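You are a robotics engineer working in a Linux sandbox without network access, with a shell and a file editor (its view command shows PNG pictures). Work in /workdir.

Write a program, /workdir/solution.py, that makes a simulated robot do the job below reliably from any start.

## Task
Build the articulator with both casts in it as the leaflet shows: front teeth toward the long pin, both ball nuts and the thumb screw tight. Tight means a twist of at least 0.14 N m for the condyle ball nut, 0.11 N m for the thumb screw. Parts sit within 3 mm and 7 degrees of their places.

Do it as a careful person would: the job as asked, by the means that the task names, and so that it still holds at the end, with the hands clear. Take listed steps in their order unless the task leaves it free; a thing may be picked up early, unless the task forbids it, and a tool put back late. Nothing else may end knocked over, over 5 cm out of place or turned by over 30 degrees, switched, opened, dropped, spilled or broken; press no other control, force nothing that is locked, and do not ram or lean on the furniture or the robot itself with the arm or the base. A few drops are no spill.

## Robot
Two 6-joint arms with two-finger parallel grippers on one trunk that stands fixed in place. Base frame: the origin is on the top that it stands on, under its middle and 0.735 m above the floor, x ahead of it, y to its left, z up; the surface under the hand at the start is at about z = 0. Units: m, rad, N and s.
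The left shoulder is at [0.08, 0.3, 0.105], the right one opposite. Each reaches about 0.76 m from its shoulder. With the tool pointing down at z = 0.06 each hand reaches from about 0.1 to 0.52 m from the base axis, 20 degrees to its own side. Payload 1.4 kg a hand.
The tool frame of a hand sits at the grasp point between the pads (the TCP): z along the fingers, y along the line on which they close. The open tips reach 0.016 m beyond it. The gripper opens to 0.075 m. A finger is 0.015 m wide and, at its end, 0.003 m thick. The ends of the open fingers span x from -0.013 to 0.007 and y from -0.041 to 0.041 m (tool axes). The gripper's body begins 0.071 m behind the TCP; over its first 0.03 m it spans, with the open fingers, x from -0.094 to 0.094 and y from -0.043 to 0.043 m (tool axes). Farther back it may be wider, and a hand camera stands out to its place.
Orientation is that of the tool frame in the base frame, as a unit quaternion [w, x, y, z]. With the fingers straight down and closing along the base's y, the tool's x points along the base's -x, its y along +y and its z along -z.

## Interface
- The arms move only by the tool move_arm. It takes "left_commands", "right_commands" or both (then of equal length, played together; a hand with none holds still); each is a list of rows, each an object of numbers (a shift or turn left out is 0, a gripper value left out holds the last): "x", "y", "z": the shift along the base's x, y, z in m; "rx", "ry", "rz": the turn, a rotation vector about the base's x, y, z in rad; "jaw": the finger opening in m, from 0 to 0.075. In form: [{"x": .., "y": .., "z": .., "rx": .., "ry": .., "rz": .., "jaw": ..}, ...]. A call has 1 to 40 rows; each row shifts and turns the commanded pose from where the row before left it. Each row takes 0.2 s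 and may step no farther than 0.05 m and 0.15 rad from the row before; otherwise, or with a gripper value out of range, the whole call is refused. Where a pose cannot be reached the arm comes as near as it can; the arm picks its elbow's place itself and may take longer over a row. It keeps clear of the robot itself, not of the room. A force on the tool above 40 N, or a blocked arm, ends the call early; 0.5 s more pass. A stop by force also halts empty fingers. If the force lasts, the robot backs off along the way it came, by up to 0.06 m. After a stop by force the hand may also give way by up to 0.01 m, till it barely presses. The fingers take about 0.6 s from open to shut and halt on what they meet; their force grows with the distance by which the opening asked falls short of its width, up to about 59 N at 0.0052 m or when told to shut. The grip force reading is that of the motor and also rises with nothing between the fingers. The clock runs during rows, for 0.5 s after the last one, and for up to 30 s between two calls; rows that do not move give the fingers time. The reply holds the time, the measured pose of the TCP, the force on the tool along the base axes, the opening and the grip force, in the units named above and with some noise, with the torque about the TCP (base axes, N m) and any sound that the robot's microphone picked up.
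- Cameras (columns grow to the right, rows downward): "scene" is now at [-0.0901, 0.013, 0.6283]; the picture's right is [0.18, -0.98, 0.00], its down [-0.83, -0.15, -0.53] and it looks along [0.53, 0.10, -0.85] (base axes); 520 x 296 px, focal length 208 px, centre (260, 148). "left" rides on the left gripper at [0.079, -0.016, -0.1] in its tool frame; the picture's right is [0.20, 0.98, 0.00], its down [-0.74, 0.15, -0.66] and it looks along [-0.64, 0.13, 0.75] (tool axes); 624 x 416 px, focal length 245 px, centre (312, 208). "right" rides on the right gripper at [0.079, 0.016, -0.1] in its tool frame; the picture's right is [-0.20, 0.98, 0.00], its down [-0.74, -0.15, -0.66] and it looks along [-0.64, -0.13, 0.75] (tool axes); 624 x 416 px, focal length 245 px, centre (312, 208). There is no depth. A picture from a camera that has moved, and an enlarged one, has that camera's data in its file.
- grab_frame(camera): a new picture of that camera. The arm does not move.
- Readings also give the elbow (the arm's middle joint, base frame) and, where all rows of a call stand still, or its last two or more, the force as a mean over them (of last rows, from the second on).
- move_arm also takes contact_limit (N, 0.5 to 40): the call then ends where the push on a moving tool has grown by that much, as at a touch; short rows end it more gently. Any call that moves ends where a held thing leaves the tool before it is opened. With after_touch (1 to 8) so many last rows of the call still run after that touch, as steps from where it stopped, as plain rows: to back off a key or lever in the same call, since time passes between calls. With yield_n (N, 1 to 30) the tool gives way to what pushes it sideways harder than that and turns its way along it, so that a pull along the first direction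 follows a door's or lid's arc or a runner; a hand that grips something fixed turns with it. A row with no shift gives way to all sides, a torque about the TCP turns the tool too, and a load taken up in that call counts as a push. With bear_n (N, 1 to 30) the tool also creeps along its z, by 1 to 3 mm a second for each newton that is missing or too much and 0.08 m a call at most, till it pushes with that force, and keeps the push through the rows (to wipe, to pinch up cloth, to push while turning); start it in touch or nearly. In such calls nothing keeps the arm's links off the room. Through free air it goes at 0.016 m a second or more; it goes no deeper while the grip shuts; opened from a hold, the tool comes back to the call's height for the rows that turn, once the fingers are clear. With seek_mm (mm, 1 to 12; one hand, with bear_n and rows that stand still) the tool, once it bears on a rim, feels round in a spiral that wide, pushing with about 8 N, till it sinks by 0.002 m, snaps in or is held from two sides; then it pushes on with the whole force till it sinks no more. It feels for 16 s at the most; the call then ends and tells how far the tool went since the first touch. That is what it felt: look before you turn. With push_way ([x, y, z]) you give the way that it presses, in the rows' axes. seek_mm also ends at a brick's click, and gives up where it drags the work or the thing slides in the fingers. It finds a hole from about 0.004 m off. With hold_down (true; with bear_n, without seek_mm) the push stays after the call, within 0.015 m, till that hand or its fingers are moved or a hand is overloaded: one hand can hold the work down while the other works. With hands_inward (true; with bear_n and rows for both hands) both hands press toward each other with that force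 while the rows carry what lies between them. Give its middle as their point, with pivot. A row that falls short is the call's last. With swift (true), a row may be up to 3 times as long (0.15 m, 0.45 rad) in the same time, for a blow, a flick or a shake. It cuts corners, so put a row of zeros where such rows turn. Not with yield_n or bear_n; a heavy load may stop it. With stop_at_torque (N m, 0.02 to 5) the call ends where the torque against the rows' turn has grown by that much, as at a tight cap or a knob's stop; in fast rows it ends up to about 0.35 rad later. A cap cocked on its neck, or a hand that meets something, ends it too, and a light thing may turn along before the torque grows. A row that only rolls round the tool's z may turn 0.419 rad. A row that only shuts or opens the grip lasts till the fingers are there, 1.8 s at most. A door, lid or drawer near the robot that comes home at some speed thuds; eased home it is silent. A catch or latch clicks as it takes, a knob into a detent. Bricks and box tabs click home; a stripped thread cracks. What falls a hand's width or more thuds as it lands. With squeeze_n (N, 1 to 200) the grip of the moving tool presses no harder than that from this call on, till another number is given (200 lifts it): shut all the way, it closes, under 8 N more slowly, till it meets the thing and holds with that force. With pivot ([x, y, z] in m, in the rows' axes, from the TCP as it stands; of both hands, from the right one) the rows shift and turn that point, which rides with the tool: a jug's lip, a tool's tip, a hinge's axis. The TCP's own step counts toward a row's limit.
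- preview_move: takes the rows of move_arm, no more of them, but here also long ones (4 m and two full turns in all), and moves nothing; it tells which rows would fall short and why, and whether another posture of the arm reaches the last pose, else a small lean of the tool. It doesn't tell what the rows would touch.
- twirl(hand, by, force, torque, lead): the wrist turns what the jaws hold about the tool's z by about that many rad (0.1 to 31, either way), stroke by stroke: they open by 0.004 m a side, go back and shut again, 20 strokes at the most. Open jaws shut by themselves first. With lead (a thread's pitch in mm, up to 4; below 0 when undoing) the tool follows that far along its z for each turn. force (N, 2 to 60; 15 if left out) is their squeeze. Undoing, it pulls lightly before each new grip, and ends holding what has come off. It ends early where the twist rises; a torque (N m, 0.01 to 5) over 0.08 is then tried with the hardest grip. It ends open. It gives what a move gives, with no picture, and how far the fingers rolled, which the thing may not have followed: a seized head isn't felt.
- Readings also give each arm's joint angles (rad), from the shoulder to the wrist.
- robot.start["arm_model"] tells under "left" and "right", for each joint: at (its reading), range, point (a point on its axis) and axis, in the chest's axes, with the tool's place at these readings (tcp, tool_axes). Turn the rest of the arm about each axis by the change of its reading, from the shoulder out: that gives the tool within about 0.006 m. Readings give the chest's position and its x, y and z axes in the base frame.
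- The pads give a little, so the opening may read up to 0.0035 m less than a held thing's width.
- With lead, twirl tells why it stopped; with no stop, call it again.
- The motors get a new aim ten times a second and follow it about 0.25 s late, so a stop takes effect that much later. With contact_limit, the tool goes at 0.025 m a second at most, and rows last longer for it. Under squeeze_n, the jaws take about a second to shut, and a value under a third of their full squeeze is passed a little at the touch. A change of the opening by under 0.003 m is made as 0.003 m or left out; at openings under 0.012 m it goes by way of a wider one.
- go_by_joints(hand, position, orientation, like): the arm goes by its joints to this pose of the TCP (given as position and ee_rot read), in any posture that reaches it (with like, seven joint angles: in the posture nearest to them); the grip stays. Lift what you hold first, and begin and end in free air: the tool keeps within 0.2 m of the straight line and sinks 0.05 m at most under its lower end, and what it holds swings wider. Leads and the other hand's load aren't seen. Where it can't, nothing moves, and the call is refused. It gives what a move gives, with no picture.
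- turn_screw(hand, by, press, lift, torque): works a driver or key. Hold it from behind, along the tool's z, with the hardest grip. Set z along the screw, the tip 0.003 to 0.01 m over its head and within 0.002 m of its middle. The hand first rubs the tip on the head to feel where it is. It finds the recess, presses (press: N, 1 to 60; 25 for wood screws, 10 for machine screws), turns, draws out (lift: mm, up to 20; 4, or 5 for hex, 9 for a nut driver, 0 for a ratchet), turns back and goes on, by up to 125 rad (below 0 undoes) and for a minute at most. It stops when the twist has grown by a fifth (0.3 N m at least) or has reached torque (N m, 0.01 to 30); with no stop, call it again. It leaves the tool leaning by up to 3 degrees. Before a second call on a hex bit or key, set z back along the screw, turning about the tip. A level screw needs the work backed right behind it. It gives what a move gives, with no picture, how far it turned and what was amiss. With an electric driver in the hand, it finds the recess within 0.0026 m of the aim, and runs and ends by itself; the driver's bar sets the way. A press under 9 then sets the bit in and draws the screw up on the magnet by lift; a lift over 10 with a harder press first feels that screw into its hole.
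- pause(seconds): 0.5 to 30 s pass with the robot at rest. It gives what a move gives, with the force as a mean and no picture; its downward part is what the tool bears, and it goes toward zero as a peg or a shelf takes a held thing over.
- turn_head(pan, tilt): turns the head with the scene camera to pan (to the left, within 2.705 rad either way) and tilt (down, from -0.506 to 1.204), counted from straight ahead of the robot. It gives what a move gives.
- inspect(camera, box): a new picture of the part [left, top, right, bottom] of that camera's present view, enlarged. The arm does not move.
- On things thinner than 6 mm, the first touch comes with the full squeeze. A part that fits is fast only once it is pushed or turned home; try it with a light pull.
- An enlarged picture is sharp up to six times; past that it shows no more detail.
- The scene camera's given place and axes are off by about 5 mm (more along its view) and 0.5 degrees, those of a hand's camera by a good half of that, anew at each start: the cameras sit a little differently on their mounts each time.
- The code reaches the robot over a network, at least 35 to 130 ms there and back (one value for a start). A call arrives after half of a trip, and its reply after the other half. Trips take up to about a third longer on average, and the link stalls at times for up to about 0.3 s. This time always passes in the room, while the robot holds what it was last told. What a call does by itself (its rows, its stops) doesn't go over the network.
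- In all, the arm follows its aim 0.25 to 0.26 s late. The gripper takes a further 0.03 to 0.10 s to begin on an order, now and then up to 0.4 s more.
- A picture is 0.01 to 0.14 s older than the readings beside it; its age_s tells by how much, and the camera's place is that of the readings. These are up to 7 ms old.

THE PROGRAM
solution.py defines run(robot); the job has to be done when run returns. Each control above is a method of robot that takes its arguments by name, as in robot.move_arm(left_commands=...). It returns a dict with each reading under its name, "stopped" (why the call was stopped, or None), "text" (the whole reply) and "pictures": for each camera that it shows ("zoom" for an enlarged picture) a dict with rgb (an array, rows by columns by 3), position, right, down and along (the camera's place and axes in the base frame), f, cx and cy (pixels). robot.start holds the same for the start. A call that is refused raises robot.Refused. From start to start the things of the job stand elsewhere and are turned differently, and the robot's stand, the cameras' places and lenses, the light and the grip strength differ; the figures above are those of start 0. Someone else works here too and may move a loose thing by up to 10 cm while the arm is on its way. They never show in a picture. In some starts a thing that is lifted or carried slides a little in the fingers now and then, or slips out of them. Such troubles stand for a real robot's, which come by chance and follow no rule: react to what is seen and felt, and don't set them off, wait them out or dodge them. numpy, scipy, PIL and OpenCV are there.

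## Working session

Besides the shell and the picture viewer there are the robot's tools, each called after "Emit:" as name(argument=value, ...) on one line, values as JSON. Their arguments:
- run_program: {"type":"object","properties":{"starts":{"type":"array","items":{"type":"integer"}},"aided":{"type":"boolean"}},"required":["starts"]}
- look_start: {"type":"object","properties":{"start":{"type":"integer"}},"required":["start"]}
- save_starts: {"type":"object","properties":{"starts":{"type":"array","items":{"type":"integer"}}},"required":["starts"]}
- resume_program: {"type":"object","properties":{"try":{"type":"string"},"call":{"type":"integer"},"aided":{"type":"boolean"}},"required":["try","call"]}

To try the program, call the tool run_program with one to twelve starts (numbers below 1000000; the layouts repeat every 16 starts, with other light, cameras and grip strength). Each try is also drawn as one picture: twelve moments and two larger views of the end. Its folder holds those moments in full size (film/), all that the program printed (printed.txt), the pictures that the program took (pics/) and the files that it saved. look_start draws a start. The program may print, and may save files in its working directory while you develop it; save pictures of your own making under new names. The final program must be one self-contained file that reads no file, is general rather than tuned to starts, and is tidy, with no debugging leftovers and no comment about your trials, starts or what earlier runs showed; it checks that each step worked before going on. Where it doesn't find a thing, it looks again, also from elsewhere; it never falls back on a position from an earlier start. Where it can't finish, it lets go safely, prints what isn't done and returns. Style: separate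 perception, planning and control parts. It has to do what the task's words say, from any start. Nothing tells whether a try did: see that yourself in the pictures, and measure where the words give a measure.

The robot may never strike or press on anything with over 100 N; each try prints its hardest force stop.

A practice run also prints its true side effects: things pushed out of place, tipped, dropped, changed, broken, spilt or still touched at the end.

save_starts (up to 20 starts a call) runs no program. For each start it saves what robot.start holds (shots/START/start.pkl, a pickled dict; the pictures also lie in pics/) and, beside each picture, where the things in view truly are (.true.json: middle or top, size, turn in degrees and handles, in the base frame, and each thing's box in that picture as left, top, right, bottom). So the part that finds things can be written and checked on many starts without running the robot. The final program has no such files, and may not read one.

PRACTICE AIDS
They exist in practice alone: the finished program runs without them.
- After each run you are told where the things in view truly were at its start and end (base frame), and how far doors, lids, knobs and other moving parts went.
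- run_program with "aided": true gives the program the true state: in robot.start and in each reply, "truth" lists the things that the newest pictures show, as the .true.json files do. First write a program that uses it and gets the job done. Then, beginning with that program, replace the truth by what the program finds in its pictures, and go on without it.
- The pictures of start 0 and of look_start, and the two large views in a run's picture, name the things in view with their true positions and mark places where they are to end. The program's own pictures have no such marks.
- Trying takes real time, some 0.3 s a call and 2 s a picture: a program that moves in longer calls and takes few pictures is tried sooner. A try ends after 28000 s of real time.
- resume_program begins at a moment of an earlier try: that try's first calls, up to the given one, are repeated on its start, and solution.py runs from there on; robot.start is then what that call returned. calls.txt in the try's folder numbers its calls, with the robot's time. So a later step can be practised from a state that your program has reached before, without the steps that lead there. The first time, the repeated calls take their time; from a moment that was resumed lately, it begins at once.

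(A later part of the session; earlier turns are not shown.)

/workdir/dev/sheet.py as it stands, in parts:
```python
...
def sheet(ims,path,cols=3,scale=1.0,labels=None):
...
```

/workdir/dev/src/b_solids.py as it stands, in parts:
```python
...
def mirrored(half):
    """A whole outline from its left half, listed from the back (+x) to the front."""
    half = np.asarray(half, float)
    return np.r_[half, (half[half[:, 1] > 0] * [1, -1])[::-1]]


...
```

View /workdir/start0/pics/000_scene.png

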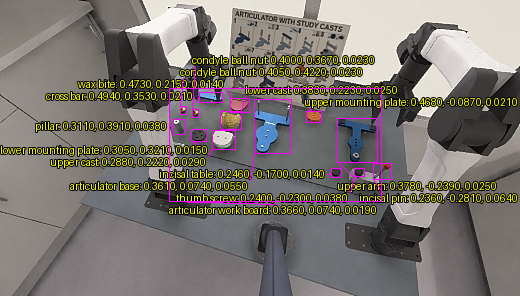

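```bash
cd /workdir/dev; cat shapes_p.py; cat fitlib.py; cat ba.py; cat ba2.py; cat build.py; cat x_core.py; cat sheet.py
```

```text
# parametric shapes for offline fitting
from lib import *
def pts(p,key): return np.array(p[key],float)
PL=[[26,24.5],[24.8,28.5],[22,31.7],[17,33],[-3.5,33],[-16,29.5],[-26.3,19],[-30,5.5]]
ST=[[27,33],[24,36.5],[-4,36.5],[-18,32.5],[-28.5,20.5],[-32,6]]
PT=[[23,6.5],[20,17],[13,24],[3,27],[-3,27],[-13,24],[-20,17],[-23,6.5]]
INIT=dict(
 board=dict(x0=-135.5,x1=164.5,h=400.),
 base=dict(z0=2.,z1=12.,half=[[98,62],[96.9,66],[94,68.9],[90,70],[70,70],[66,68.9],[63.1,66],[62,62],[62,28],[61,24.5],[58.5,22.5],[56,22],[37,22],[34.2,22.6],[32,24.2],[26,30.4],[17,36.2],[6,39.5],[-6,39.5],[-17,36.2],[-26,30.4],[-32,24.2],[-34.2,22.6],[-37,22],[-55,22],[-63.4,20.3],[-70.6,15.6],[-75.3,8.4],[-77,0]],sx=80.,sy=55.,sr=3.,sz=93.,pr=2.5,ph=6.,px=13.,ix=-58.,ir=3.,ih=7.),
 pillar=dict(r=10.,h=59.,hr=4.2,c=.5),
 nut=dict(r=10.,h=15.,r2=3.,h2=18.,br=5.5,bz=24.5),
 bar=dict(half=[[12,0],[12,56],[11.1,60.6],[8.5,64.5],[4.6,67.1],[0,68],[-4.6,67.1],[-8.5,64.5],[-11.1,60.6],[-12,56],[-12,0]],h=10.,hr=3.5,hy=55.),
 arm=dict(half=[[93,62],[92.4,65],[90,68.5],[85,70],[75,70],[70,68.5],[67.6,65],[67,62],[67,20],[66,16.5],[63.5,14.5],[61,14],[24,14],[21,15.5],[16,20.5],[8.5,24.6],[0,26],[-8.5,24.6],[-16,20.5],[-21,15.5],[-24,14],[-63,14],[-68.4,12.9],[-72.9,9.9],[-75.9,5.4],[-77,0]],h=10.,hr=3.5,hx=13.,cr=3.5,bx=-58.,br=9.5,bh=18.,bhr=4.2,cx0=69.,cx1=91.,cy0=44.,cy1=66.,cz0=11.,cz1=16.),
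 lplate=dict(half=PT,h=8.,hr=3.75,hx=13.,py=14.,pr=2.5,ph=6.),
 uplate=dict(half=PT,h=8.,hr=3.1,px=13.,pr=2.5,ph=6.),
 table=dict(r=14.,h=11.),
 screw=dict(r=12.5,z0=23.,z1=34.,r2=7.,z2=17.),
 pin=dict(r=4.,cr=7.5,z0=99.,z1=111.),
 holder=dict(x=14.,y=40.,h=30.),
 wax=dict(half=[[30,17],[29.5,33],[28.5,35],[26.5,35.7],[13,34.6],[0,31.8],[-9,28.6],[-16,25],[-22,20],[-26.5,13.5],[-29,7],[-29.8,0]],inner=[[27,16],[26.5,32.8],[13,31.7],[0,28.8],[-8,25.7],[-14.5,22.3],[-20,17.8],[-24,12],[-26.2,6],[-26.8,0]],h=12.),
 ucast=dict(half=PL,stone=ST,z1=24.,z2=34.,s0=14.,s1=21.,hr=3.5,hx=0.,hy=14.),
 lcast=dict(half=PL,stone=ST,z1=11.,s0=11.,s1=17.,floor=19.,back=27.,
   r0=[[-12,0],[-7,10],[5,16],[27,18],[27,35],[3,34.5],[-15,28.5],[-26,17],[-30,0]],
   r1=[[-16,0],[-11,11],[3,19],[27,22],[27,32.5],[3,30],[-12,24],[-22,13],[-25,0]],
   r2=[[-21,0],[-16,12],[2,20.5],[24,24],[24,31],[3,28],[-11,22],[-20,12],[-23,0]],rz=[17,28,33.5]),
)
def oval(a,b,n=16):
    t=(np.arange(n))*2*np.pi/n;return np.c_[a*np.cos(t),b*np.sin(t)]
def ball(r,z): return [(r*math.sin(a),z-r*math.cos(a)) for a in np.radians(np.linspace(35,174,13))]
def build(name,p):
    if name=='board': return [prism(rectangle(p['x0'],p['x1'],-p['h'],p['h']),-8,0,'none',unused=(0,),blocks=[],weight=.3)]
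    if name=='base':
        out=[prism(mirrored(p['half']),p['z0'],p['z1'],'blue',unused=(0,),blocks=[rectangle(62,98,-69,69),rectangle(-70,62,-22,22),circle(39.5,sides=14),circle(21.5,-55,sides=12)])]
        for s in(1,-1): out+=[lathe([(p['sr'],p['z1']),(p['sr'],p['sz']-2),(p['sr']-1,p['sz'])],'none',p['sx'],s*p['sy'],unused=(0,1)),peg(p['pr'],s*p['px'],0,p['z1'],p['ph'],'none')]
        return out+[peg(p['ir'],p['ix'],0,p['z1'],p['ih'],'none')]
    if name=='pillar': return [lathe([(p['r'],0),(p['r'],p['h']-p['c']),(p['r']-p['c'],p['h'])],'none'),hole(p['hr'],0,0,p['h'],'none')]
    if name=='nut': return [lathe([(p['r'],0),(p['r'],p['h']),(p['r2'],p['h2'])],'gold',unused=(2,)),lathe(ball(p['br'],p['bz']),'gold',unused=(0,-1))]
    if name=='bar': return [prism(mirrored(p['half']),0,p['h'],'blue')]+[hole(p['hr'],0,s*p['hy'],p['h'],'blue') for s in(1,-1)]
    if name=='arm':
        out=[prism(mirrored(p['half']),0,p['h'],'blue',blocks=[rectangle(67,93,-69,69),rectangle(-73,67,-14,14),circle(25.7,sides=12)])]
        out+=[hole(p['cr'],0,0,p['h'],'blue'),lathe([(p['br'],p['h']),(p['br'],p['bh'])],'none',p['bx'],unused=(0,)),hole(p['bhr'],p['bx'],0,p['bh'],'none')]
        for s in(1,-1): out+=[hole(p['hr'],s*p['hx'],0,p['h'],'blue'),prism(rectangle(p['cx0'],p['cx1'],*sorted([s*p['cy0'],s*p['cy1']])),p['cz0'],p['cz1'],'none',unused=(0,))]
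        return out
    if name=='lplate':
        o=mirrored(p['half']) if 'half' in p else oval(p['a'],p['b'])
        return [prism(o,0,p['h'],'dark')]+[hole(p['hr'],s*p['hx'],0,p['h'],'dark') for s in(1,-1)]+[peg(p['pr'],0,s*p['py'],p['h'],p['ph'],'none') for s in(1,-1)]
    if name=='uplate':
        o=mirrored(p['half']) if 'half' in p else oval(p['a'],p['b'])
        return [prism(o,0,p['h'],'orange'),hole(p['hr'],0,0,p['h'],'none')]+[peg(p['pr'],s*p['px'],0,p['h'],p['ph'],'none') for s in(1,-1)]
    if name=='table': return [lathe([(p['r'],0),(p['r'],p['h'])],'dark')]
    if name=='screw': return [lathe([(p['r'],p['z0']),(p['r'],p['z1'])],'dark'),lathe([(p['r2'],p['z2']),(p['r2'],p['z0'])],'dark',unused=(1,))]
    if name=='pin': return [lathe([(p['r'],10),(p['r'],p['z0'])],'none',unused=(0,1)),lathe([(p['cr'],p['z0']),(p['cr'],p['z1']-2),(p['cr']-.6,p['z1']-.6),(p['cr']-2,p['z1'])],'pink')]
    if name=='holder': return [prism(rectangle(-p['x'],p['x'],-p['y'],p['y']),0,p['h'],'none')]
    if name=='wax':
        return [prism(mirrored(p['half']),0,p['h'],'pink'),Rim(mirrored(p['inner']),p['h'],'pink',dark=False,weight=1.)]
    if name=='ucast':
        return [prism(mirrored(p['half']),p['z1'],p['z2'],'white',unused=(0,)),prism(mirrored(p['stone']),p['s0'],p['s1'],'green',unused=(0,))]+[hole(p['hr'],p['hx'],s*p['hy'],p['z2'],'white') for s in(1,-1)]
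    if name=='lcast':
        return [prism(mirrored(p['half']),0,p['z1'],'none',unused=(1,)),prism(mirrored(p['stone']),p['s0'],p['s1'],'gold',unused=(1,)),
          prism(rectangle(p['back']-10,p['back'],-17,17),p['s1'],p['floor'],'gold',unused=(0,),sides=False,creases=False),
          Solid([(mirrored(p[k]),z) for k,z in zip(('r0','r1','r2'),p['rz'])],'gold',unused=(0,),creases=False,weight=.4,blocks=[[2,3,4,5],[1,2,5,6],[0,1,6,7,8],[0,15,10,9,8],[15,14,11,10],[14,13,12,11]])]
import pickle,json,copy
from lib import *
from sheet import sheet
def cam_of(p):
    R=np.c_[p['right'],p['down'],p['along']];u,_,v=np.linalg.svd(R);return pose(u@v,p['position'])
def tool_of(r,side):
    w,x,y,z=r[side+'_ee_rot'];return pose(Rotation.from_quat([x,y,z,w]).as_matrix(),r[side+'_position'])
def overlay(view,traces,k=2,flip=False):
    im=cv2.resize(((view.rgb/255.)**.75*255).astype(np.uint8),None,fx=k,fy=k,interpolation=cv2.INTER_CUBIC)
    for t in traces:
        if t.view is not view: continue
        px=view.project(apply(t.body.T,t.body.shape.points[t.index]))[0]
        s=t.support() if hasattr(t,'offsets') else np.ones(len(t))
        for (x,y),v in zip((px+.5)*k-.5,s):
            cv2.circle(im,(int(x*8),int(y*8)),8,(0,255,0) if v>.5 else (255,0,0),-1,cv2.LINE_AA,3)
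    return im[::-1,::-1].copy() if flip else im
def flat(p,keys): return np.concatenate([np.ravel(np.array(p[k],float)) for k in keys])
def unflat(p,keys,v):
    p=dict(p);i=0
    for k in keys:
        a=np.array(p[k],float);p[k]=v[i:i+a.size].reshape(a.shape).tolist();i+=a.size
    return p
def edges_of(solids): return np.concatenate([s.edges for s in solids])[:,:2]
def derivs(builder,p,keys):
    v=flat(p,keys);E=edges_of(builder(p));out=[]
    for i in range(len(v)):
        w=v.copy();w[i]-=.01
        try: out.append((E-edges_of(builder(unflat(p,keys,w))))/.01)
        except ValueError: out.append(0*E)
    return np.array(out)
def shape_jac(fit,t,D):
    s=t.body.shape;e=s.index[t.index];f=s.share[t.index][None,:,None]
    dP=(D[:,e,0]*(1-f)+D[:,e,1]*f)@t.body.T[:3,:3].T
    T=t.view.camera.T;p=apply(inverse(T),apply(t.body.T,s.points[t.index]))
    pull=(np.c_[t.normal,-(t.normal*p[:,:2]).sum(1)/p[:,2]]*(t.view.f/p[:,2:]))@T[:3,:3].T
    return np.einsum('kpi,pi->pk',dP,pull)
from fitlib import *
from shapes_p import INIT,build
import os,sys
np.set_printoptions(precision=2,suppress=True,linewidth=170)
PAR=copy.deepcopy(INIT)
if os.path.exists('par.json'): PAR.update(json.load(open('par.json')))
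FING=dict(z=[-50,-13.9,13.4],x0=[-58.9,-27.5,-4.5],x1=[9.3,8.6,7.8],yi=[2.5,.5,-.2],yo=[21.1,6.7,2.4])
def fb(p,s): return [Solid([(rectangle(a,b,*sorted([s*c,s*d])),z) for z,a,b,c,d in zip(p['z'],p['x0'],p['x1'],p['yi'],p['yo'])],'dark',unused=(0,1))]
FS={s:Shape(*fb(FING,s)) for s in(1,-1)}
PALM=Shape(prism(rectangle(-94,12,-62,62),-110,-50,'none'))
NAMES={'pillar':('pillar',0,8),'cross bar':('bar',0,16),'incisal table':('table',0,8),'lower mounting plate':('lplate',0,8),'upper mounting plate':('uplate',0,17),'upper arm':('arm',8,16),'incisal pin':('pin',0,8),'condyle ball nut':('nut',0,8),'thumb screw':('screw',0,21.5),'articulator base':('base',10.5,8),'wax bite':('wax',0,8),'upper cast':('ucast',-1.5,12),'lower cast':('lcast',-2,8)}
def truth_bodies(start):
    T={}
    for c in ['scene','left','right']:
        for t in json.load(open(f'/workdir/shots/{start}/pics/000_{c}.true.json'))['things']: T[(t['name'],tuple(t['centre']))]=t
    g=lambda n:np.array([t for t in T.values() if t['name']==n][0]['centre'])
    d=g('upper arm')-g('cross bar');a=math.atan2(d[1],d[0])-math.atan2(-600.5,-52.2);R=rot_z(a);out=[]
    for t in T.values():
        if t['name'] not in NAMES: continue
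        k,dx,z=NAMES[t['name']];p=np.array(t['centre'])-R@[dx*MM,0,0];p[2]=z*MM
        if k not in PAR: continue
        cov=spread(np.array([.4,.4,2 if k in('uplate',) else .4 if k in ('screw','ucast') else .3 if k in('bar','arm') else .02]),np.array([.02,.02,.15]))
        if k=='pin': cov=spread(np.array([2,2,.02]),np.array([1.5,1.5,.01]))
        if k in('ucast','lcast'): cov[0,0]=(2*MM)**2
        out.append(Body(k,None,pose(R,p),cov))
    b=[o for o in out if o.name=='base'][0];s=[o for o in out if o.name=='screw'][0]
    out.append(Body('board',None,b.local.copy(),None,None));out[-1].parent=b;out[-1].local=np.eye(4)
    out.append(Body('holder',None,pose(R,[*(s.position+R@[0,-.025,0])[:2],.008]),spread(np.array([2,2,.02]),np.array([.02,.02,.02]))))
    return out
RUNS=[(0,'005_start0'),(5,'005_start5'),(1,'006_start1')]
class Shot: pass
def load():
    runs=[]
    for st,d in RUNS:
        B=truth_bodies(st);shots=[];s0=pickle.load(open(f'/workdir/shots/{st}/start.pkl','rb'));mounts={}
        for side in('left','right'):
            c=Body('c',None,inverse(tool_of(s0,side))@cam_of(s0['pictures'][side]),spread(2.6,.25));F=[Body(s,FS[s],pose(None,[0,s*.0375,0])) for s in(1,-1)]
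            Fit([View(s0['pictures'][side],c)],F,F,[c]).run();mounts[side]=c.local
        for i,e in enumerate(pickle.load(open(f'/workdir/runs/{d}/log.pkl','rb'))):
            if e.get('tag','low')!='low': continue
            S=Shot();S.name=f'{st}:{i}';S.side=e['side'];S.read=e['T'];S.hand=Body('hand',None,e['T'].copy(),spread(6,3.));cam=Body('cam',None,mounts[e['side']],None,S.hand);S.cam=cam
            S.pics=[e['full']]+e['zoom'];S.scr=[Body('f',FS[s],pose(None,[0,s*.0375,0]),None,S.hand) for s in(1,-1)]+[Body('p',PALM,None,None,S.hand)];shots.append(S)
        runs.append((B,shots))
    return runs
def set_shapes(runs):
    SH={k:Shape(*build(k,p),spacing=MM*(4 if k=='board' else 1)) for k,p in PAR.items()}
    for B,_ in runs:
        for b in B: b.shape=SH[b.name]
def views(S): return [View(p,S.cam) for p in S.pics]
if __name__=='__main__':
    runs=load();set_shapes(runs);import time;ims=[];st={}
    for B,shots in runs:
        for S in shots:
            t=time.time();V=views(S)
            f=Fit(V[:1],B,B+S.scr,[S.hand]).run()
            f=Fit(V,B,B+S.scr,[S.hand]).fine()
            print(S.name,S.side,difference(S.read,S.hand.T)*[1e3,1e3,1e3,57.3,57.3,57.3],{b.name:round(f.support(b)[0],1) for b in B if f.support(b)[1]>40},'%.2fs'%(time.time()-t))
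            ims.append(overlay(V[0],f.traces,1));st[S.name]=S.hand.local
    pickle.dump(st,open('hands.pkl','wb'))
    sheet(ims[:18:2],'/workdir/pics/a.png',3)
from ba import *
import scipy.linalg as sl
runs=load();H0=pickle.load(open('hands.pkl','rb'))
FIXED={'board':[],'base':['z0','sx','sy','px'],'ucast':['hx','z1'],'lcast':['z1'],'arm':['cz0'],'pillar':['c']}
keys={k:[a for a in p if a not in FIXED.get(k,[])] for k,p in PAR.items()};off={};n=0
for k in PAR: off[k]=n;n+=len(flat(PAR[k],keys[k]))
v0=np.concatenate([flat(INIT[k],keys[k]) for k in PAR])
sig=np.concatenate([np.concatenate([np.where(np.ravel(INIT[k][a])==0,.001,.7 if np.ndim(INIT[k][a])==2 and k!='lcast' else 2.) for a in keys[k]]) for k in PAR])
pri={}
for B,shots in runs:
    for b in B:
        if b.cov is not None: off[b]=n;n+=6;pri[b]=b.local.copy()
    for S in shots: S.hand.local=H0[S.name]
NI=int(sys.argv[1])
for it in range(NI):
    set_shapes(runs);D={k:derivs(lambda p:build(k,p),PAR[k],keys[k]) for k in PAR}
    v=np.concatenate([flat(PAR[k],keys[k]) for k in PAR]);H=np.zeros((n,n));g=np.zeros(n);m=len(v)
    H[:m,:m]=np.diag(1/sig**2);g[:m]=(v0-v)/sig**2;sup={}
    for b,T in pri.items():
        I=np.linalg.inv(b.cov);o=off[b];H[o:o+6,o:o+6]=I;g[o:o+6]=-I@twist_of(inverse(T)@b.local)
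    wmm=max(0,1.2-.3*it) if len(sys.argv)<3 else 0;ims={}
    for B,shots in runs:
        for S in shots:
            V=views(S);f=Fit(V,B,B+S.scr,[S.hand]).fine(((4,(1.5,0)),));A=np.linalg.inv(S.hand.cov);Bm=np.zeros((6,n));a=np.zeros(6)
            for t in f.traces:
                wd=wmm*np.median(t.per_mm);t.search(3+2.5*wd);J,r,w=f.equations(t,wd);K=shape_jac(f,t,D[t.body.name]);idx=np.arange(K.shape[1])+off[t.body.name]
                ob=t.body if t.body.cov is not None else t.body.parent
                K=np.c_[K,Fit([],[],[],[ob]).jacobian(t.view,t.body,apply(t.body.T,t.body.shape.points[t.index]),t.normal)];idx=np.r_[idx,off[ob]+np.arange(6)]
                A+=J.T@(J*w[:,None]);Bm[:,idx]+=J.T@(K*w[:,None]);a+=J.T@(r*w);H[np.ix_(idx,idx)]+=K.T@(K*w[:,None]);g[idx]+=K.T@(r*w)
                sup.setdefault(t.body.name,[]).append(t.support())
            Ai=np.linalg.inv(A);H-=Bm.T@Ai@Bm;g-=Bm.T@Ai@a
            if it==NI-1:
                for j,vw in enumerate(V): cv2.imwrite(f'/workdir/pics/ov_{S.name}_{j}.png',overlay(vw,f.traces,1,True)[...,::-1])
    d=np.linalg.solve(H,g);v=v+d[:m]
    for k in PAR: PAR[k]=unflat(PAR[k],keys[k],v[off[k]:])
    for b in pri: b.local=b.local@step(d[off[b]:off[b]+6])
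    print(it,{k:round(float(np.concatenate(s).mean()),2) for k,s in sup.items()},flush=True)
for k,p in PAR.items(): print(k,{a:np.round(b,1).tolist() for a,b in p.items()})
for B,_ in runs:
    b0=[b for b in B if b.name=='base'][0];print([(b.name,(1e3*(inverse(b0.T)@b.T)[:3,3]).round(1).tolist()) for b in B])
json.dump(PAR,open('par.json','w'));pickle.dump({S.name:S.hand.local for _,sh in runs for S in sh},open('hands.pkl','wb'));pickle.dump([[(b.name,b.local) for b in B] for B,_ in runs],open('bodies.pkl','wb'))
import glob,sys
src=''.join(open(f).read() for f in sorted(glob.glob('/workdir/dev/src/*.py')))
open('/workdir/dev/lib.py','w').write(src)
import math, time, numpy as np, cv2
from scipy.spatial.transform import Rotation
def rot(v): return cv2.Rodrigues(np.asarray(v,float))[0]
def rotvec(R): return Rotation.from_matrix(R).as_rotvec()
def pose(R=None,p=None):
    T=np.eye(4)
    if R is not None: T[:3,:3]=R
    if p is not None: T[:3,3]=p
    return T
def inv(T): return pose(T[:3,:3].T,-T[:3,:3].T@T[:3,3])
def apply(T,P): return np.asarray(P)@T[:3,:3].T+T[:3,3]
def rz(a): return rot([0,0,a])
def ry(a): return rot([0,a,0])
def rx(a): return rot([a,0,0])
DOWN=np.diag([-1.,1,-1])
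def tool_rot(yaw,tilt,side=0.): return rz(yaw)@ry(-tilt)@rx(side)@DOWN
LO=np.array([-2.5,-1.53,0.035,-1.536,-1.53,-2.059]);HI=np.array([2.5,2.05,3.05,1.536,1.53,2.059])
L1=0.264;L2=math.hypot(.245,.06);PH=math.atan2(.06,.245)
def fk(q,by):
    R=rz(q[0]);p=np.array([.06,by,.105])+R@[.02,0,0]
    R=R@ry(q[1]);p=p+R@[0,0,L1]
    R=R@ry(q[2]-np.pi/2);p=p+R@[.245,0,.06]
    R=R@ry(q[3]-np.pi/2);p=p+R@[0,0,-.074]
    R=R@rx(q[4])@rz(q[5]);p=p+R@[-.044,0,-.1663]
    return pose(R@DOWN,p)
def ik(T,by):
    R=T[:3,:3]@DOWN;W=T[:3,3]-R@[-.044,0,-.1663]-[.06,by,.105]
    q0=math.atan2(W[1],W[0]);M=rz(-q0)@R
    q4=-math.asin(np.clip(M[1,2],-1,1));b=math.atan2(M[0,2],M[2,2]);q5=math.atan2(M[1,0],M[1,1])
    w=np.array([math.hypot(W[0],W[1])-.02+.074*math.sin(b),W[2]+.074*math.cos(b)])
    D=np.linalg.norm(w)
    if D>L1+L2-1e-4 or D<0.05: return None
    q1=math.atan2(w[0],w[1])-math.acos((L1**2+D**2-L2**2)/(2*L1*D))
    f=w-L1*np.array([math.sin(q1),math.cos(q1)]);s=math.atan2(f[0],f[1])+PH
    return np.array([q0,q1,s-q1,b+np.pi-s,q4,q5])
def margin(q): return -9 if q is None else min((q-LO).min(),(HI-q).min())
class Arm:
    def __init__(s,robot,side):
        s.robot=robot;s.side=side;s.by=.3 if side=='left' else -.3;s.take(robot.start)
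        p=robot.start['pictures'][side]
        s.mount=inv(s.T)@pose(np.c_[p['right'],p['down'],p['along']],p['position'])
    def take(s,r):
        w,x,y,z=r[s.side+'_ee_rot'];s.T=pose(Rotation.from_quat([x,y,z,w]).as_matrix(),r[s.side+'_position']);s.r=r
        s.F=np.array(r[s.side+'_ft_force']);s.width=r[s.side+'_grip_width'];return r
    def rows(s,rows,**k):
        r=None
        for i in range(0,len(rows),40):
            r=s.take(s.robot.move_arm(**{s.side+'_commands':rows[i:i+40]},**k))
            if r['stopped']: print('stopped',r['stopped']);break
        return r
    def path(s,Ts,**k):
        rows=[];A=s.T
        for B in Ts:
            d=B[:3,3]-A[:3,3];w=rotvec(B[:3,:3]@A[:3,:3].T);A=B
            rows.append(dict(zip(('x','y','z','rx','ry','rz'),map(float,np.r_[d,w]))))
        return s.rows(rows,**k)
    def line(s,T,step=.03,turn=.12,**k):
        d=T[:3,3]-s.T[:3,3];w=rotvec(T[:3,:3]@s.T[:3,:3].T)
        n=max(1,math.ceil(max(np.linalg.norm(d)/step,np.linalg.norm(w)/turn)))
        return s.path([pose(rot(w*i/n)@s.T[:3,:3],s.T[:3,3]+d*i/n) for i in range(1,n+1)],**k)
    def joints(s,T):
        a=ik(s.T,s.by);b=ik(T,s.by)
        assert margin(b)>0,(b,T)
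        for n in range(1,80):
            Ts=[fk(a+(b-a)*i/n,s.by) for i in range(n+1)]
            if all(np.linalg.norm(A[:3,3]-B[:3,3])<.04 and np.linalg.norm(rotvec(A[:3,:3].T@B[:3,:3]))<.14 for A,B in zip(Ts,Ts[1:])): break
        return s.path(Ts[1:])
def cam_of(p): return pose(np.c_[p['right'],p['down'],p['along']],p['position'])
def project(p,P,C=None):
    Q=apply(inv(cam_of(p) if C is None else C),P);return Q[...,:2]/Q[...,2:]*p['f']+[p['cx'],p['cy']]
if __name__=='__main__':
    import pickle
    for i in (0,3):
      st=pickle.load(open(f'/workdir/shots/{i}/start.pkl','rb'))
      class R: start=st
      for side in('left','right'):
        a=Arm(R,side);q=ik(a.T,a.by);print(q.round(3),st[side+'_joint angles'],np.abs(fk(q,a.by)-a.T).max());print(a.mount.round(4))
import cv2,numpy as np
def sheet(ims,path,cols=3,scale=1.0,labels=None):
    h=max(i.shape[0] for i in ims);w=max(i.shape[1] for i in ims);out=[]
    for k,i in enumerate(ims):
        c=np.zeros((h,w,3),np.uint8);c[:i.shape[0],:i.shape[1]]=i
        if scale!=1: c=cv2.resize(c,None,fx=scale,fy=scale,interpolation=cv2.INTER_AREA if scale<1 else cv2.INTER_CUBIC)
        cv2.putText(c,str(k if labels is None else labels[k]),(4,16),0,.5,(255,255,0),1,cv2.LINE_AA);out.append(c)
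    while len(out)%cols: out.append(np.zeros_like(out[0]))
    cv2.imwrite(path,np.vstack([np.hstack(out[k:k+cols]) for k in range(0,len(out),cols)])[...,::-1])
```

```bash
cd /workdir; cat solution.py; cat dev/fing1.py; ls pics | head -80; ls runs/005_start0 runs/005_start0/pics | head -60
```

```text
import sys; sys.path.insert(0,'/workdir/dev')
from x_core import *
import pickle
def run(robot):
    things={}
    for t in robot.start['truth']: things.setdefault(t['name'],[]).append(np.array(t['centre']))
    L,R=Arm(robot,'left'),Arm(robot,'right');log=[]
    def zoom(cam,p,P,z):
        H,W=p['rgb'].shape[:2];u=project(p,P);w,h=W/2/z,H/2/z
        u=np.clip(u,[w,h],[W-w,H-h])
        return robot.inspect(camera=cam,box=[int(u[0]-w),int(u[1]-h),int(u[0]+w),int(u[1]+h)])['pictures']['zoom']
    def shot(cam,targets,tag):
        r=robot.pause(seconds=0.5);L.take(r);R.take(r)
        p=robot.grab_frame(camera=cam)['pictures'][cam]
        log.append(dict(side=cam,full=p,zoom=[zoom(cam,p,P,z) for P,z in targets],tag=tag,TL=L.T,TR=R.T,wl=L.width,wr=R.width,T=(L if cam=='left' else R).T))
        print(len(log)-1,tag,L.width,R.width)
    def aim(a,target,yaw,tilt,dist,lead=.35):
        Rt=tool_rot(np.radians(yaw),np.radians(tilt))
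        Rc=Rt@a.mount[:3,:3];ray=Rc@np.array([0,-lead,1]);ray/=np.linalg.norm(ray)
        return pose(Rc,target-ray*dist)@inv(a.mount)
    # own fingers at several openings
    L.joints(pose(tool_rot(0,.5),[.38,.22,.2]));R.joints(pose(tool_rot(.5,.6),[.35,-.2,.2]))
    for w in (.075,.05,.025,0.):
        robot.move_arm(left_commands=[{'jaw':w}]*3,right_commands=[{'jaw':w}]*3)
        for a in (L,R): shot(a.side,[(apply(a.T,[0,0,0]),2.5)],'own')
    robot.move_arm(left_commands=[{'jaw':.075}]*3,right_commands=[{'jaw':.075}]*3)
    # the left gripper from the right camera and the scene camera
    R.joints(pose(tool_rot(1.35,1.0),[.33,-.16,.2]))
    for yaw in (-90,-45,0,45):
        L.joints(pose(tool_rot(np.radians(yaw),0.25),[.33,.13,.16]))
        for w in (.075,.02):
            L.rows([{'jaw':w}]*3)
            c=apply(L.T,[0,0,-.04])
            shot('right',[(c,2.2),(apply(L.T,[0,0,0]),4.5)],'other')
        shot('scene',[(c,3.5)],'scene')
    L.rows([{'jaw':.075}]*3)
    R.joints(pose(tool_rot(0,.3),[.3,-.35,.2]))
    # low views
    c=lambda n:np.mean(things[n],0)
    b=c('articulator base')
    for a,tg,yaw,tilt,dist,names in (
        (L,c('upper cast'),-20,55,.2,['upper cast','lower cast','lower mounting plate']),
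        (L,c('condyle ball nut'),35,50,.2,['condyle ball nut','cross bar','pillar']),
        (L,b,-45,50,.24,[b+[.07,.05,.03],b+[.06,-.06,.03],b+[-.03,0,-.035],b+[.06,0,-.035],b+[-.07,0,-.035]]),
        (R,c('upper arm'),35,50,.27,[c('upper arm')+[.075,.05,0],c('upper arm')+[-.06,0,0],'upper mounting plate','thumb screw','incisal table']),
        (R,b,50,50,.24,[b+[.07,.05,.03],b+[.06,-.06,.03],b+[-.03,0,-.035],'upper mounting plate']),):
        T=aim(a,tg,yaw,tilt,dist,lead=.1);T[2,3]=max(T[2,3],.135)
        if margin(ik(T,a.by))<0: print('skip',names,ik(T,a.by));continue
        if a is R: L.joints(pose(tool_rot(0.3,0.5),[.3,.4,.22]))
        U=a.T.copy();U[2,3]=max(U[2,3],.2)
        if margin(ik(U,a.by))>0:a.line(U)
        U=T.copy();U[2,3]=.2
        if margin(ik(U,a.by))>0:a.joints(U)
        a.joints(T)
        shot(a.side,[(n if not isinstance(n,str) else c(n),4.5) for n in names],'low')
    pickle.dump(log,open('log.pkl','wb'))
from fitlib import *
P=dict(z=[-50,-13.9,13.5],x0=[-56,-27,-5],x1=[9.5,9,8],yi=[2.1,.5,-.3],yo=[21,6.6,2.4])
def fb(p,s): return [Solid([(rectangle(a,b,*sorted([s*c,s*d])),z) for z,a,b,c,d in zip(p['z'],p['x0'],p['x1'],p['yi'],p['yo'])],'dark',unused=(0,1))]
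keys=['z','x0','x1','yi','yo']
data=[]
for i in range(16):
    s=pickle.load(open(f'/workdir/shots/{i}/start.pkl','rb'))
    for side in('left','right'): data.append((inverse(tool_of(s,side))@cam_of(s['pictures'][side]),[(s['pictures'][side],s[side+'_grip_width'])]))
log=pickle.load(open('/workdir/runs/006_start1/log.pkl','rb'))
for k,side in enumerate(('left','right')):
    es=log[k:8:2];data.append((inverse(es[0]['T'])@cam_of(es[0]['full']),[(p,e['w'+side[0]]) for e in es for p in [e['full']]+e['zoom']]))
cams=[Body('c',None,m,spread(2,.3)) for m,_ in data];pri=[c.local.copy() for c in cams]
views=[[View(p,c) for p,w in d[1]] for d,c in zip(data,cams)]
v0=flat(P,keys)
for it in range(12):
    S={s:Shape(*fb(P,s)) for s in(1,-1)};D={s:derivs(lambda p:fb(p,s),P,keys) for s in(1,-1)}
    n=len(v0);sig=np.full(n,3.);sig[0]=.01;H=np.diag(1/sig**2);g=(v0-flat(P,keys))/sig**2;tr=[];sup=[]
    for c,p0,d,vs in zip(cams,pri,data,views):
        f=Fit([],[],[],[c]);f.prior=[(p0,np.linalg.inv(c.cov))]
        def trace():
            f.traces=[]
            for v,(p,w) in zip(vs,d[1]):
                F=[Body(s,S[s],pose(None,[0,s*w/2,0])) for s in(1,-1)]
                f.traces+=[Trace(v,b,F) for b in F]
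        f.trace_all=trace
        if it==0: f.coarse()
        wd=max(0,2-it)
        f.fine(((4+2*wd,(wd+1,wd)),))
        A=f.prior[0][1].copy();B=np.zeros((6,n));a=-A@twist_of(inverse(p0)@c.local)
        for t in f.traces:
            J,r,w=f.equations(t,wd);K=shape_jac(f,t,D[t.body.name])
            A+=J.T@(J*w[:,None]);B+=J.T@(K*w[:,None]);a+=J.T@(r*w);H+=K.T@(K*w[:,None]);g+=K.T@(r*w)
        Ai=np.linalg.inv(A);H-=B.T@Ai@B;g-=B.T@Ai@a;tr+=f.traces;sup.append(np.mean(np.concatenate([t.support() for t in f.traces])))
    if it<11: P=unflat(P,keys,flat(P,keys)+np.linalg.solve(H,g))
    print(it,np.round(np.mean(sup),2),{k:np.round(v,1).tolist() for k,v in P.items()})
E=np.array([np.r_[c.local[:3,3]-p[:3,3],rotvec(c.local[:3,:3]@p[:3,:3].T)] for c,p in zip(cams,pri)])*[1e3,1e3,1e3,57.3,57.3,57.3]
np.set_printoptions(precision=2,suppress=True);print(E.mean(0),E.std(0));print(E[[2,32,3,33]]);print(np.sqrt(np.diag(f.cov))*[1e3,1e3,1e3,57.3,57.3,57.3])
print(np.mean([p for p in pri[0:32:2]],0),np.mean([p for p in pri[1:32:2]],0))
sheet([overlay(v,tr,1) for v in [views[0][0],views[5][0],views[8][0]]+views[32][1::2]+views[33][0:2]],'/workdir/pics/a.png',3)
a.png
b.png
c.png
runs/005_start0:
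calls.txt
film
film.png
log.pkl
pics
printed.txt
solution.py

runs/005_start0/pics:
000_left.json
000_left.png
000_right.json
000_right.png
000_scene.json
000_scene.png
004_left.json
004_left.png
005_zoom.json
005_zoom.png
006_zoom.json
006_zoom.png
012_left.json
012_left.png
013_zoom.json
013_zoom.png
014_zoom.json
014_zoom.png
020_left.json
020_left.png
021_zoom.json
021_zoom.png
022_zoom.json
022_zoom.png
023_zoom.json
023_zoom.png
029_left.json
029_left.png
030_zoom.json
030_zoom.png
031_zoom.json
031_zoom.png
037_left.json
037_left.png
038_zoom.json
038_zoom.png
039_zoom.json
039_zoom.png
044_left.json
044_left.png
045_zoom.json
045_zoom.png
046_zoom.json
046_zoom.png
047_zoom.json
047_zoom.png
054_left.json
054_left.png
055_zoom.json
055_zoom.png
```

```bash
cd /workdir/dev; export OMP_NUM_THREADS=1 OPENBLAS_NUM_THREADS=1; sed -i 's/half\[half\[:, 1\] > 0\]/half[half[:, 1] > 0.1]/' src/b_solids.py; python3 build.py; time python3 ba2.py 9
```

```text
0 {'pillar': 0.86, 'bar': 0.95, 'lplate': 0.9, 'lcast': 0.72, 'wax': 0.83, 'ucast': 0.82, 'nut': 0.76, 'base': 0.88, 'board': 0.69, 'uplate': 0.83, 'table': 0.89, 'arm': 0.91, 'pin': 0.84, 'screw': 0.87, 'holder': 0.79}
1 {'pillar': 0.9, 'bar': 0.99, 'lplate': 0.93, 'lcast': 0.88, 'wax': 0.97, 'ucast': 0.93, 'nut': 0.95, 'base': 0.96, 'board': 0.82, 'uplate': 0.98, 'table': 0.98, 'arm': 0.96, 'pin': 0.95, 'screw': 0.95, 'holder': 0.95}
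2 {'pillar': 0.9, 'bar': 0.99, 'lplate': 0.94, 'lcast': 0.92, 'wax': 0.99, 'ucast': 0.94, 'nut': 0.97, 'base': 0.97, 'board': 0.87, 'uplate': 0.98, 'table': 0.98, 'arm': 0.97, 'pin': 0.95, 'screw': 0.96, 'holder': 0.95}
3 {'pillar': 0.91, 'bar': 0.99, 'lplate': 0.94, 'lcast': 0.94, 'wax': 0.99, 'ucast': 0.95, 'nut': 0.98, 'base': 0.97, 'board': 0.88, 'uplate': 0.98, 'table': 0.98, 'arm': 0.97, 'pin': 0.96, 'screw': 0.96, 'holder': 0.96}
4 {'pillar': 0.91, 'bar': 0.99, 'lplate': 0.94, 'lcast': 0.94, 'wax': 0.99, 'ucast': 0.95, 'nut': 0.98, 'base': 0.97, 'board': 0.89, 'uplate': 0.98, 'table': 0.98, 'arm': 0.97, 'pin': 0.96, 'screw': 0.96, 'holder': 0.96}
5 {'pillar': 0.91, 'bar': 0.99, 'lplate': 0.95, 'lcast': 0.95, 'wax': 0.99, 'ucast': 0.95, 'nut': 0.98, 'base': 0.97, 'board': 0.89, 'uplate': 0.98, 'table': 0.98, 'arm': 0.98, 'pin': 0.96, 'screw': 0.96, 'holder': 0.96}
6 {'pillar': 0.9, 'bar': 0.99, 'lplate': 0.95, 'lcast': 0.95, 'wax': 0.99, 'ucast': 0.95, 'nut': 0.98, 'base': 0.97, 'board': 0.89, 'uplate': 0.98, 'table': 0.98, 'arm': 0.97, 'pin': 0.96, 'screw': 0.96, 'holder': 0.96}
7 {'pillar': 0.91, 'bar': 0.99, 'lplate': 0.95, 'lcast': 0.95, 'wax': 0.99, 'ucast': 0.95, 'nut': 0.98, 'base': 0.98, 'board': 0.89, 'uplate': 0.98, 'table': 0.98, 'arm': 0.97, 'pin': 0.95, 'screw': 0.95, 'holder': 0.96}
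8 {'pillar': 0.91, 'bar': 0.99, 'lplate': 0.95, 'lcast': 0.95, 'wax': 0.99, 'ucast': 0.95, 'nut': 0.98, 'base': 0.98, 'board': 0.89, 'uplate': 0.98, 'table': 0.98, 'arm': 0.97, 'pin': 0.95, 'screw': 0.95, 'holder': 0.96}
board {'x0': -134.3, 'x1': 164.0, 'h': 399.0}
base {'z0': 2.0, 'z1': 13.7, 'half': [[98.0, 61.9], [96.6, 66.1], [93.6, 68.7], [89.7, 69.9], [70.0, 69.9], [66.2, 68.4], [63.6, 66.0], [62.2, 61.7], [62.2, 28.8], [60.3, 24.7], [57.9, 22.9], [55.3, 22.1], [37.3, 22.0], [33.7, 23.1], [32.1, 24.4], [25.0, 31.4], [16.1, 36.6], [5.8, 39.6], [-5.6, 39.5], [-16.0, 36.5], [-24.6, 31.1], [-31.7, 24.0], [-33.7, 22.6], [-36.9, 21.9], [-56.4, 21.8], [-66.0, 19.4], [-71.5, 14.8], [-74.5, 10.6], [-76.9, -0.0]], 'sx': 80.0, 'sy': 55.0, 'sr': 2.7, 'sz': 93.2, 'pr': 2.9, 'ph': 6.3, 'px': 13.0, 'ix': -58.9, 'ir': 4.1, 'ih': 7.3}
pillar {'r': 9.9, 'h': 58.4, 'hr': 3.4, 'c': 0.5}
nut {'r': 10.0, 'h': 12.7, 'r2': 2.6, 'h2': 17.4, 'br': 5.8, 'bz': 23.2}
bar {'half': [[11.9, -0.0], [11.8, 56.2], [10.6, 61.4], [7.9, 65.0], [5.2, 66.6], [-0.0, 68.0], [-5.6, 66.6], [-8.2, 64.7], [-10.7, 61.9], [-12.2, 56.3], [-12.2, -0.0]], 'h': 9.7, 'hr': 3.4, 'hy': 55.0}
arm {'half': [[92.6, 62.1], [91.8, 64.5], [89.9, 67.7], [85.3, 69.8], [74.6, 69.7], [70.4, 68.4], [67.8, 65.1], [66.8, 61.7], [66.7, 20.0], [65.3, 17.6], [63.2, 15.3], [59.6, 14.0], [24.7, 14.0], [21.6, 15.4], [14.5, 21.4], [7.8, 24.7], [-0.0, 25.9], [-8.1, 24.6], [-14.6, 21.5], [-22.2, 14.8], [-25.7, 13.9], [-64.2, 13.7], [-69.9, 12.5], [-73.6, 9.4], [-75.6, 6.5], [-77.0, 0.0]], 'h': 9.7, 'hr': 3.4, 'hx': 13.0, 'cr': 3.6, 'bx': -59.0, 'br': 9.5, 'bh': 17.7, 'bhr': 4.2, 'cx0': 69.9, 'cx1': 89.9, 'cy0': 44.4, 'cy1': 65.5, 'cz0': 11.0, 'cz1': 16.5}
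lplate {'half': [[22.7, 6.1], [19.9, 16.9], [12.9, 24.1], [3.1, 26.8], [-3.0, 26.8], [-13.1, 24.1], [-20.2, 17.0], [-23.0, 6.6]], 'h': 7.7, 'hr': 3.4, 'hx': 13.0, 'py': 14.0, 'pr': 2.9, 'ph': 5.7}
uplate {'half': [[22.9, 6.5], [20.1, 17.1], [12.7, 24.4], [2.4, 27.0], [-3.3, 26.9], [-13.0, 24.2], [-20.2, 17.0], [-23.1, 6.5]], 'h': 8.7, 'hr': 3.0, 'px': 13.0, 'pr': 2.5, 'ph': 5.9}
table {'r': 13.8, 'h': 11.2}
screw {'r': 12.2, 'z0': 22.7, 'z1': 33.6, 'r2': 8.3, 'z2': 16.8}
pin {'r': 3.8, 'cr': 7.3, 'z0': 98.2, 'z1': 111.0}
holder {'x': 14.8, 'y': 39.8, 'h': 29.7}
wax {'half': [[29.9, 17.2], [29.5, 33.3], [28.4, 35.1], [26.5, 36.1], [12.5, 35.0], [0.0, 32.3], [-8.3, 29.3], [-15.5, 25.3], [-21.5, 20.3], [-26.3, 13.9], [-29.1, 7.1], [-30.0, 0.0]], 'inner': [[26.4, 16.2], [26.1, 32.8], [12.9, 31.9], [0.0, 29.0], [-8.1, 25.8], [-14.4, 22.1], [-19.7, 17.7], [-23.8, 11.8], [-26.2, 6.0], [-26.8, 0.0]], 'h': 11.3}
ucast {'half': [[26.1, 25.1], [25.2, 29.1], [22.1, 32.0], [17.7, 33.1], [-2.7, 33.1], [-16.3, 29.4], [-26.4, 19.3], [-30.1, 5.6]], 'stone': [[27.5, 33.9], [25.0, 36.4], [-2.7, 36.5], [-17.0, 32.5], [-28.8, 20.5], [-32.7, 6.7]], 'z1': 24.0, 'z2': 34.0, 's0': 14.0, 's1': 22.2, 'hr': 3.4, 'hx': 0.0, 'hy': 14.0}
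lcast {'half': [[27.1, 24.1], [25.7, 29.0], [22.4, 32.3], [18.2, 33.2], [-2.3, 33.1], [-15.8, 29.4], [-25.9, 19.3], [-29.6, 5.5]], 'stone': [[27.8, 34.2], [25.5, 36.4], [-2.1, 36.4], [-16.5, 32.5], [-27.0, 21.9], [-30.8, 7.7]], 'z1': 11.0, 's0': 11.5, 's1': 17.0, 'floor': 19.3, 'back': 27.2, 'r0': [[-12.0, 0.0], [-7.0, 10.0], [5.1, 15.6], [26.7, 18.8], [25.9, 36.2], [5.4, 36.1], [-15.0, 27.9], [-26.7, 17.3], [-31.3, -0.0]], 'r1': [[-18.8, -0.0], [-13.8, 12.7], [4.0, 18.7], [26.9, 22.9], [26.6, 32.5], [6.3, 31.8], [-10.6, 23.5], [-24.1, 11.5], [-26.4, 0.0]], 'r2': [[-21.4, 0.0], [-17.1, 11.0], [2.0, 21.7], [20.7, 24.5], [19.7, 30.3], [2.7, 28.1], [-12.5, 22.4], [-21.0, 12.7], [-22.8, -0.0]], 'rz': [18.3, 29.4, 32.9]}
[('pillar', [-70.4, 364.8, 0.4]), ('pillar', [-70.4, 309.8, 0.4]), ('bar', [115.0, 290.1, 8.3]), ('table', [-79.4, -255.2, 0.0]), ('lplate', [-70.2, 239.9, 0.3]), ('lcast', [19.3, 150.1, 0.2]), ('wax', [108.2, 150.1, 0.2]), ('ucast', [-75.2, 140.0, 4.2]), ('uplate', [133.2, -149.9, 8.3]), ('arm', [50.5, -309.9, 8.1]), ('pin', [-79.4, -365.1, -0.1]), ('nut', [19.7, 350.0, 0.5]), ('nut', [19.7, 294.9, 0.4]), ('screw', [-79.4, -315.1, 13.5]), ('base', [0.0, 0.0, 0.0]), ('board', [0.0, 0.0, 0.0]), ('holder', [-79.4, -340.0, -0.1])]
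[('pillar', [-70.3, 364.8, 0.3]), ('pillar', [-70.3, 309.7, 0.3]), ('bar', [115.1, 289.9, 7.9]), ('table', [-79.2, -255.0, 0.2]), ('lplate', [-70.2, 239.6, 0.3]), ('lcast', [19.3, 149.8, 0.2]), ('wax', [108.1, 149.9, 0.1]), ('ucast', [-75.1, 139.8, 4.4]), ('uplate', [133.1, -149.8, 8.4]), ('arm', [50.7, -309.7, 8.2]), ('pin', [-79.2, -364.7, 0.1]), ('nut', [20.0, 349.9, 0.3]), ('nut', [19.9, 294.8, 0.3]), ('screw', [-79.1, -314.9, 13.6]), ('base', [0.0, 0.0, 0.0]), ('board', [0.0, 0.0, 0.0]), ('holder', [-79.1, -339.7, 0.2])]
[('pillar', [-69.2, 364.9, 0.0]), ('pillar', [-69.2, 310.5, 0.1]), ('bar', [115.6, 290.2, 8.1]), ('table', [-79.3, -254.7, 0.0]), ('lplate', [-69.6, 240.1, 0.0]), ('lcast', [19.6, 150.1, -0.0]), ('wax', [108.7, 150.2, -0.0]), ('ucast', [-74.9, 140.0, 4.1]), ('uplate', [133.4, -150.0, 8.0]), ('arm', [50.6, -309.8, 7.9]), ('pin', [-79.2, -364.6, 0.0]), ('nut', [21.1, 350.7, 0.0]), ('nut', [21.0, 295.5, 0.0]), ('screw', [-79.5, -314.7, 13.5]), ('base', [0.0, 0.0, 0.0]), ('board', [0.0, 0.0, 0.0]), ('holder', [-79.4, -339.8, 0.0])]
real	0m50.921s
user	0m49.770s
sys	0m0.909s
```

```bash
cd /workdir/dev; ls ../pics | tr '\n' ' '; python3 - <<'E'
import cv2,glob
from sheet import sheet
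fs=sorted(glob.glob('/workdir/pics/ov_1:*_[1-9].png'))
print(fs)
ims=[cv2.imread(f)[...,::-1] for f in fs]
sheet(ims[:9],'/workdir/pics/a.png',3);sheet(ims[9:21],'/workdir/pics/b.png',3)
E
```

```text
a.png b.png c.png ov_0:0_0.png ov_0:0_1.png ov_0:0_2.png ov_0:10_0.png ov_0:10_1.png ov_0:10_2.png ov_0:10_3.png ov_0:10_4.png ov_0:11_0.png ov_0:11_1.png ov_0:11_2.png ov_0:11_3.png ov_0:11_4.png ov_0:12_0.png ov_0:12_1.png ov_0:12_2.png ov_0:12_3.png ov_0:13_0.png ov_0:13_1.png ov_0:13_2.png ov_0:13_3.png ov_0:14_0.png ov_0:14_1.png ov_0:14_2.png ov_0:14_3.png ov_0:15_0.png ov_0:15_1.png ov_0:15_2.png ov_0:15_3.png ov_0:16_0.png ov_0:16_1.png ov_0:16_2.png ov_0:16_3.png ov_0:17_0.png ov_0:17_1.png ov_0:1_0.png ov_0:1_1.png ov_0:1_2.png ov_0:2_0.png ov_0:2_1.png ov_0:2_2.png ov_0:2_3.png ov_0:3_0.png ov_0:3_1.png ov_0:3_2.png ov_0:4_0.png ov_0:4_1.png ov_0:4_2.png ov_0:5_0.png ov_0:5_1.png ov_0:5_2.png ov_0:5_3.png ov_0:6_0.png ov_0:6_1.png ov_0:6_2.png ov_0:7_0.png ov_0:7_1.png ov_0:7_2.png ov_0:8_0.png ov_0:8_1.png ov_0:8_2.png ov_0:8_3.png ov_0:9_0.png ov_0:9_1.png ov_0:9_2.png ov_0:9_3.png ov_0:9_4.png ov_1:20_0.png ov_1:20_1.png ov_1:20_2.png ov_1:20_3.png ov_1:21_0.png ov_1:21_1.png ov_1:21_2.png ov_1:21_3.png ov_1:22_0.png ov_1:22_1.png ov_1:22_2.png ov_1:22_3.png ov_1:22_4.png ov_1:22_5.png ov_1:23_0.png ov_1:23_1.png ov_1:23_2.png ov_1:23_3.png ov_1:23_4.png ov_1:23_5.png ov_1:24_0.png ov_1:24_1.png ov_1:24_2.png ov_1:24_3.png ov_1:24_4.png ov_5:0_0.png ov_5:0_1.png ov_5:0_2.png ov_5:10_0.png ov_5:10_1.png ov_5:10_2.png ov_5:10_3.png ov_5:10_4.png ov_5:11_0.png ov_5:11_1.png ov_5:11_2.png ov_5:11_3.png ov_5:12_0.png ov_5:12_1.png ov_5:12_2.png ov_5:12_3.png ov_5:13_0.png ov_5:13_1.png ov_5:13_2.png ov_5:13_3.png ov_5:14_0.png ov_5:14_1.png ov_5:14_2.png ov_5:14_3.png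 ov_5:15_0.png ov_5:15_1.png ov_5:15_2.png ov_5:15_3.png ov_5:16_0.png ov_5:16_1.png ov_5:1_0.png ov_5:1_1.png ov_5:1_2.png ov_5:2_0.png ov_5:2_1.png ov_5:2_2.png ov_5:2_3.png ov_5:3_0.png ov_5:3_1.png ov_5:3_2.png ov_5:4_0.png ov_5:4_1.png ov_5:4_2.png ov_5:4_3.png ov_5:5_0.png ov_5:5_1.png ov_5:5_2.png ov_5:6_0.png ov_5:6_1.png ov_5:6_2.png ov_5:7_0.png ov_5:7_1.png ov_5:7_2.png ov_5:7_3.png ov_5:8_0.png ov_5:8_1.png ov_5:8_2.png ov_5:8_3.png ov_5:8_4.png ov_5:9_0.png ov_5:9_1.png ov_5:9_2.png ov_5:9_3.png ov_5:9_4.png ['/workdir/pics/ov_1:20_1.png', '/workdir/pics/ov_1:20_2.png', '/workdir/pics/ov_1:20_3.png', '/workdir/pics/ov_1:21_1.png', '/workdir/pics/ov_1:21_2.png', '/workdir/pics/ov_1:21_3.png', '/workdir/pics/ov_1:22_1.png', '/workdir/pics/ov_1:22_2.png', '/workdir/pics/ov_1:22_3.png', '/workdir/pics/ov_1:22_4.png', '/workdir/pics/ov_1:22_5.png', '/workdir/pics/ov_1:23_1.png', '/workdir/pics/ov_1:23_2.png', '/workdir/pics/ov_1:23_3.png', '/workdir/pics/ov_1:23_4.png', '/workdir/pics/ov_1:23_5.png', '/workdir/pics/ov_1:24_1.png', '/workdir/pics/ov_1:24_2.png', '/workdir/pics/ov_1:24_3.png', '/workdir/pics/ov_1:24_4.png']
```

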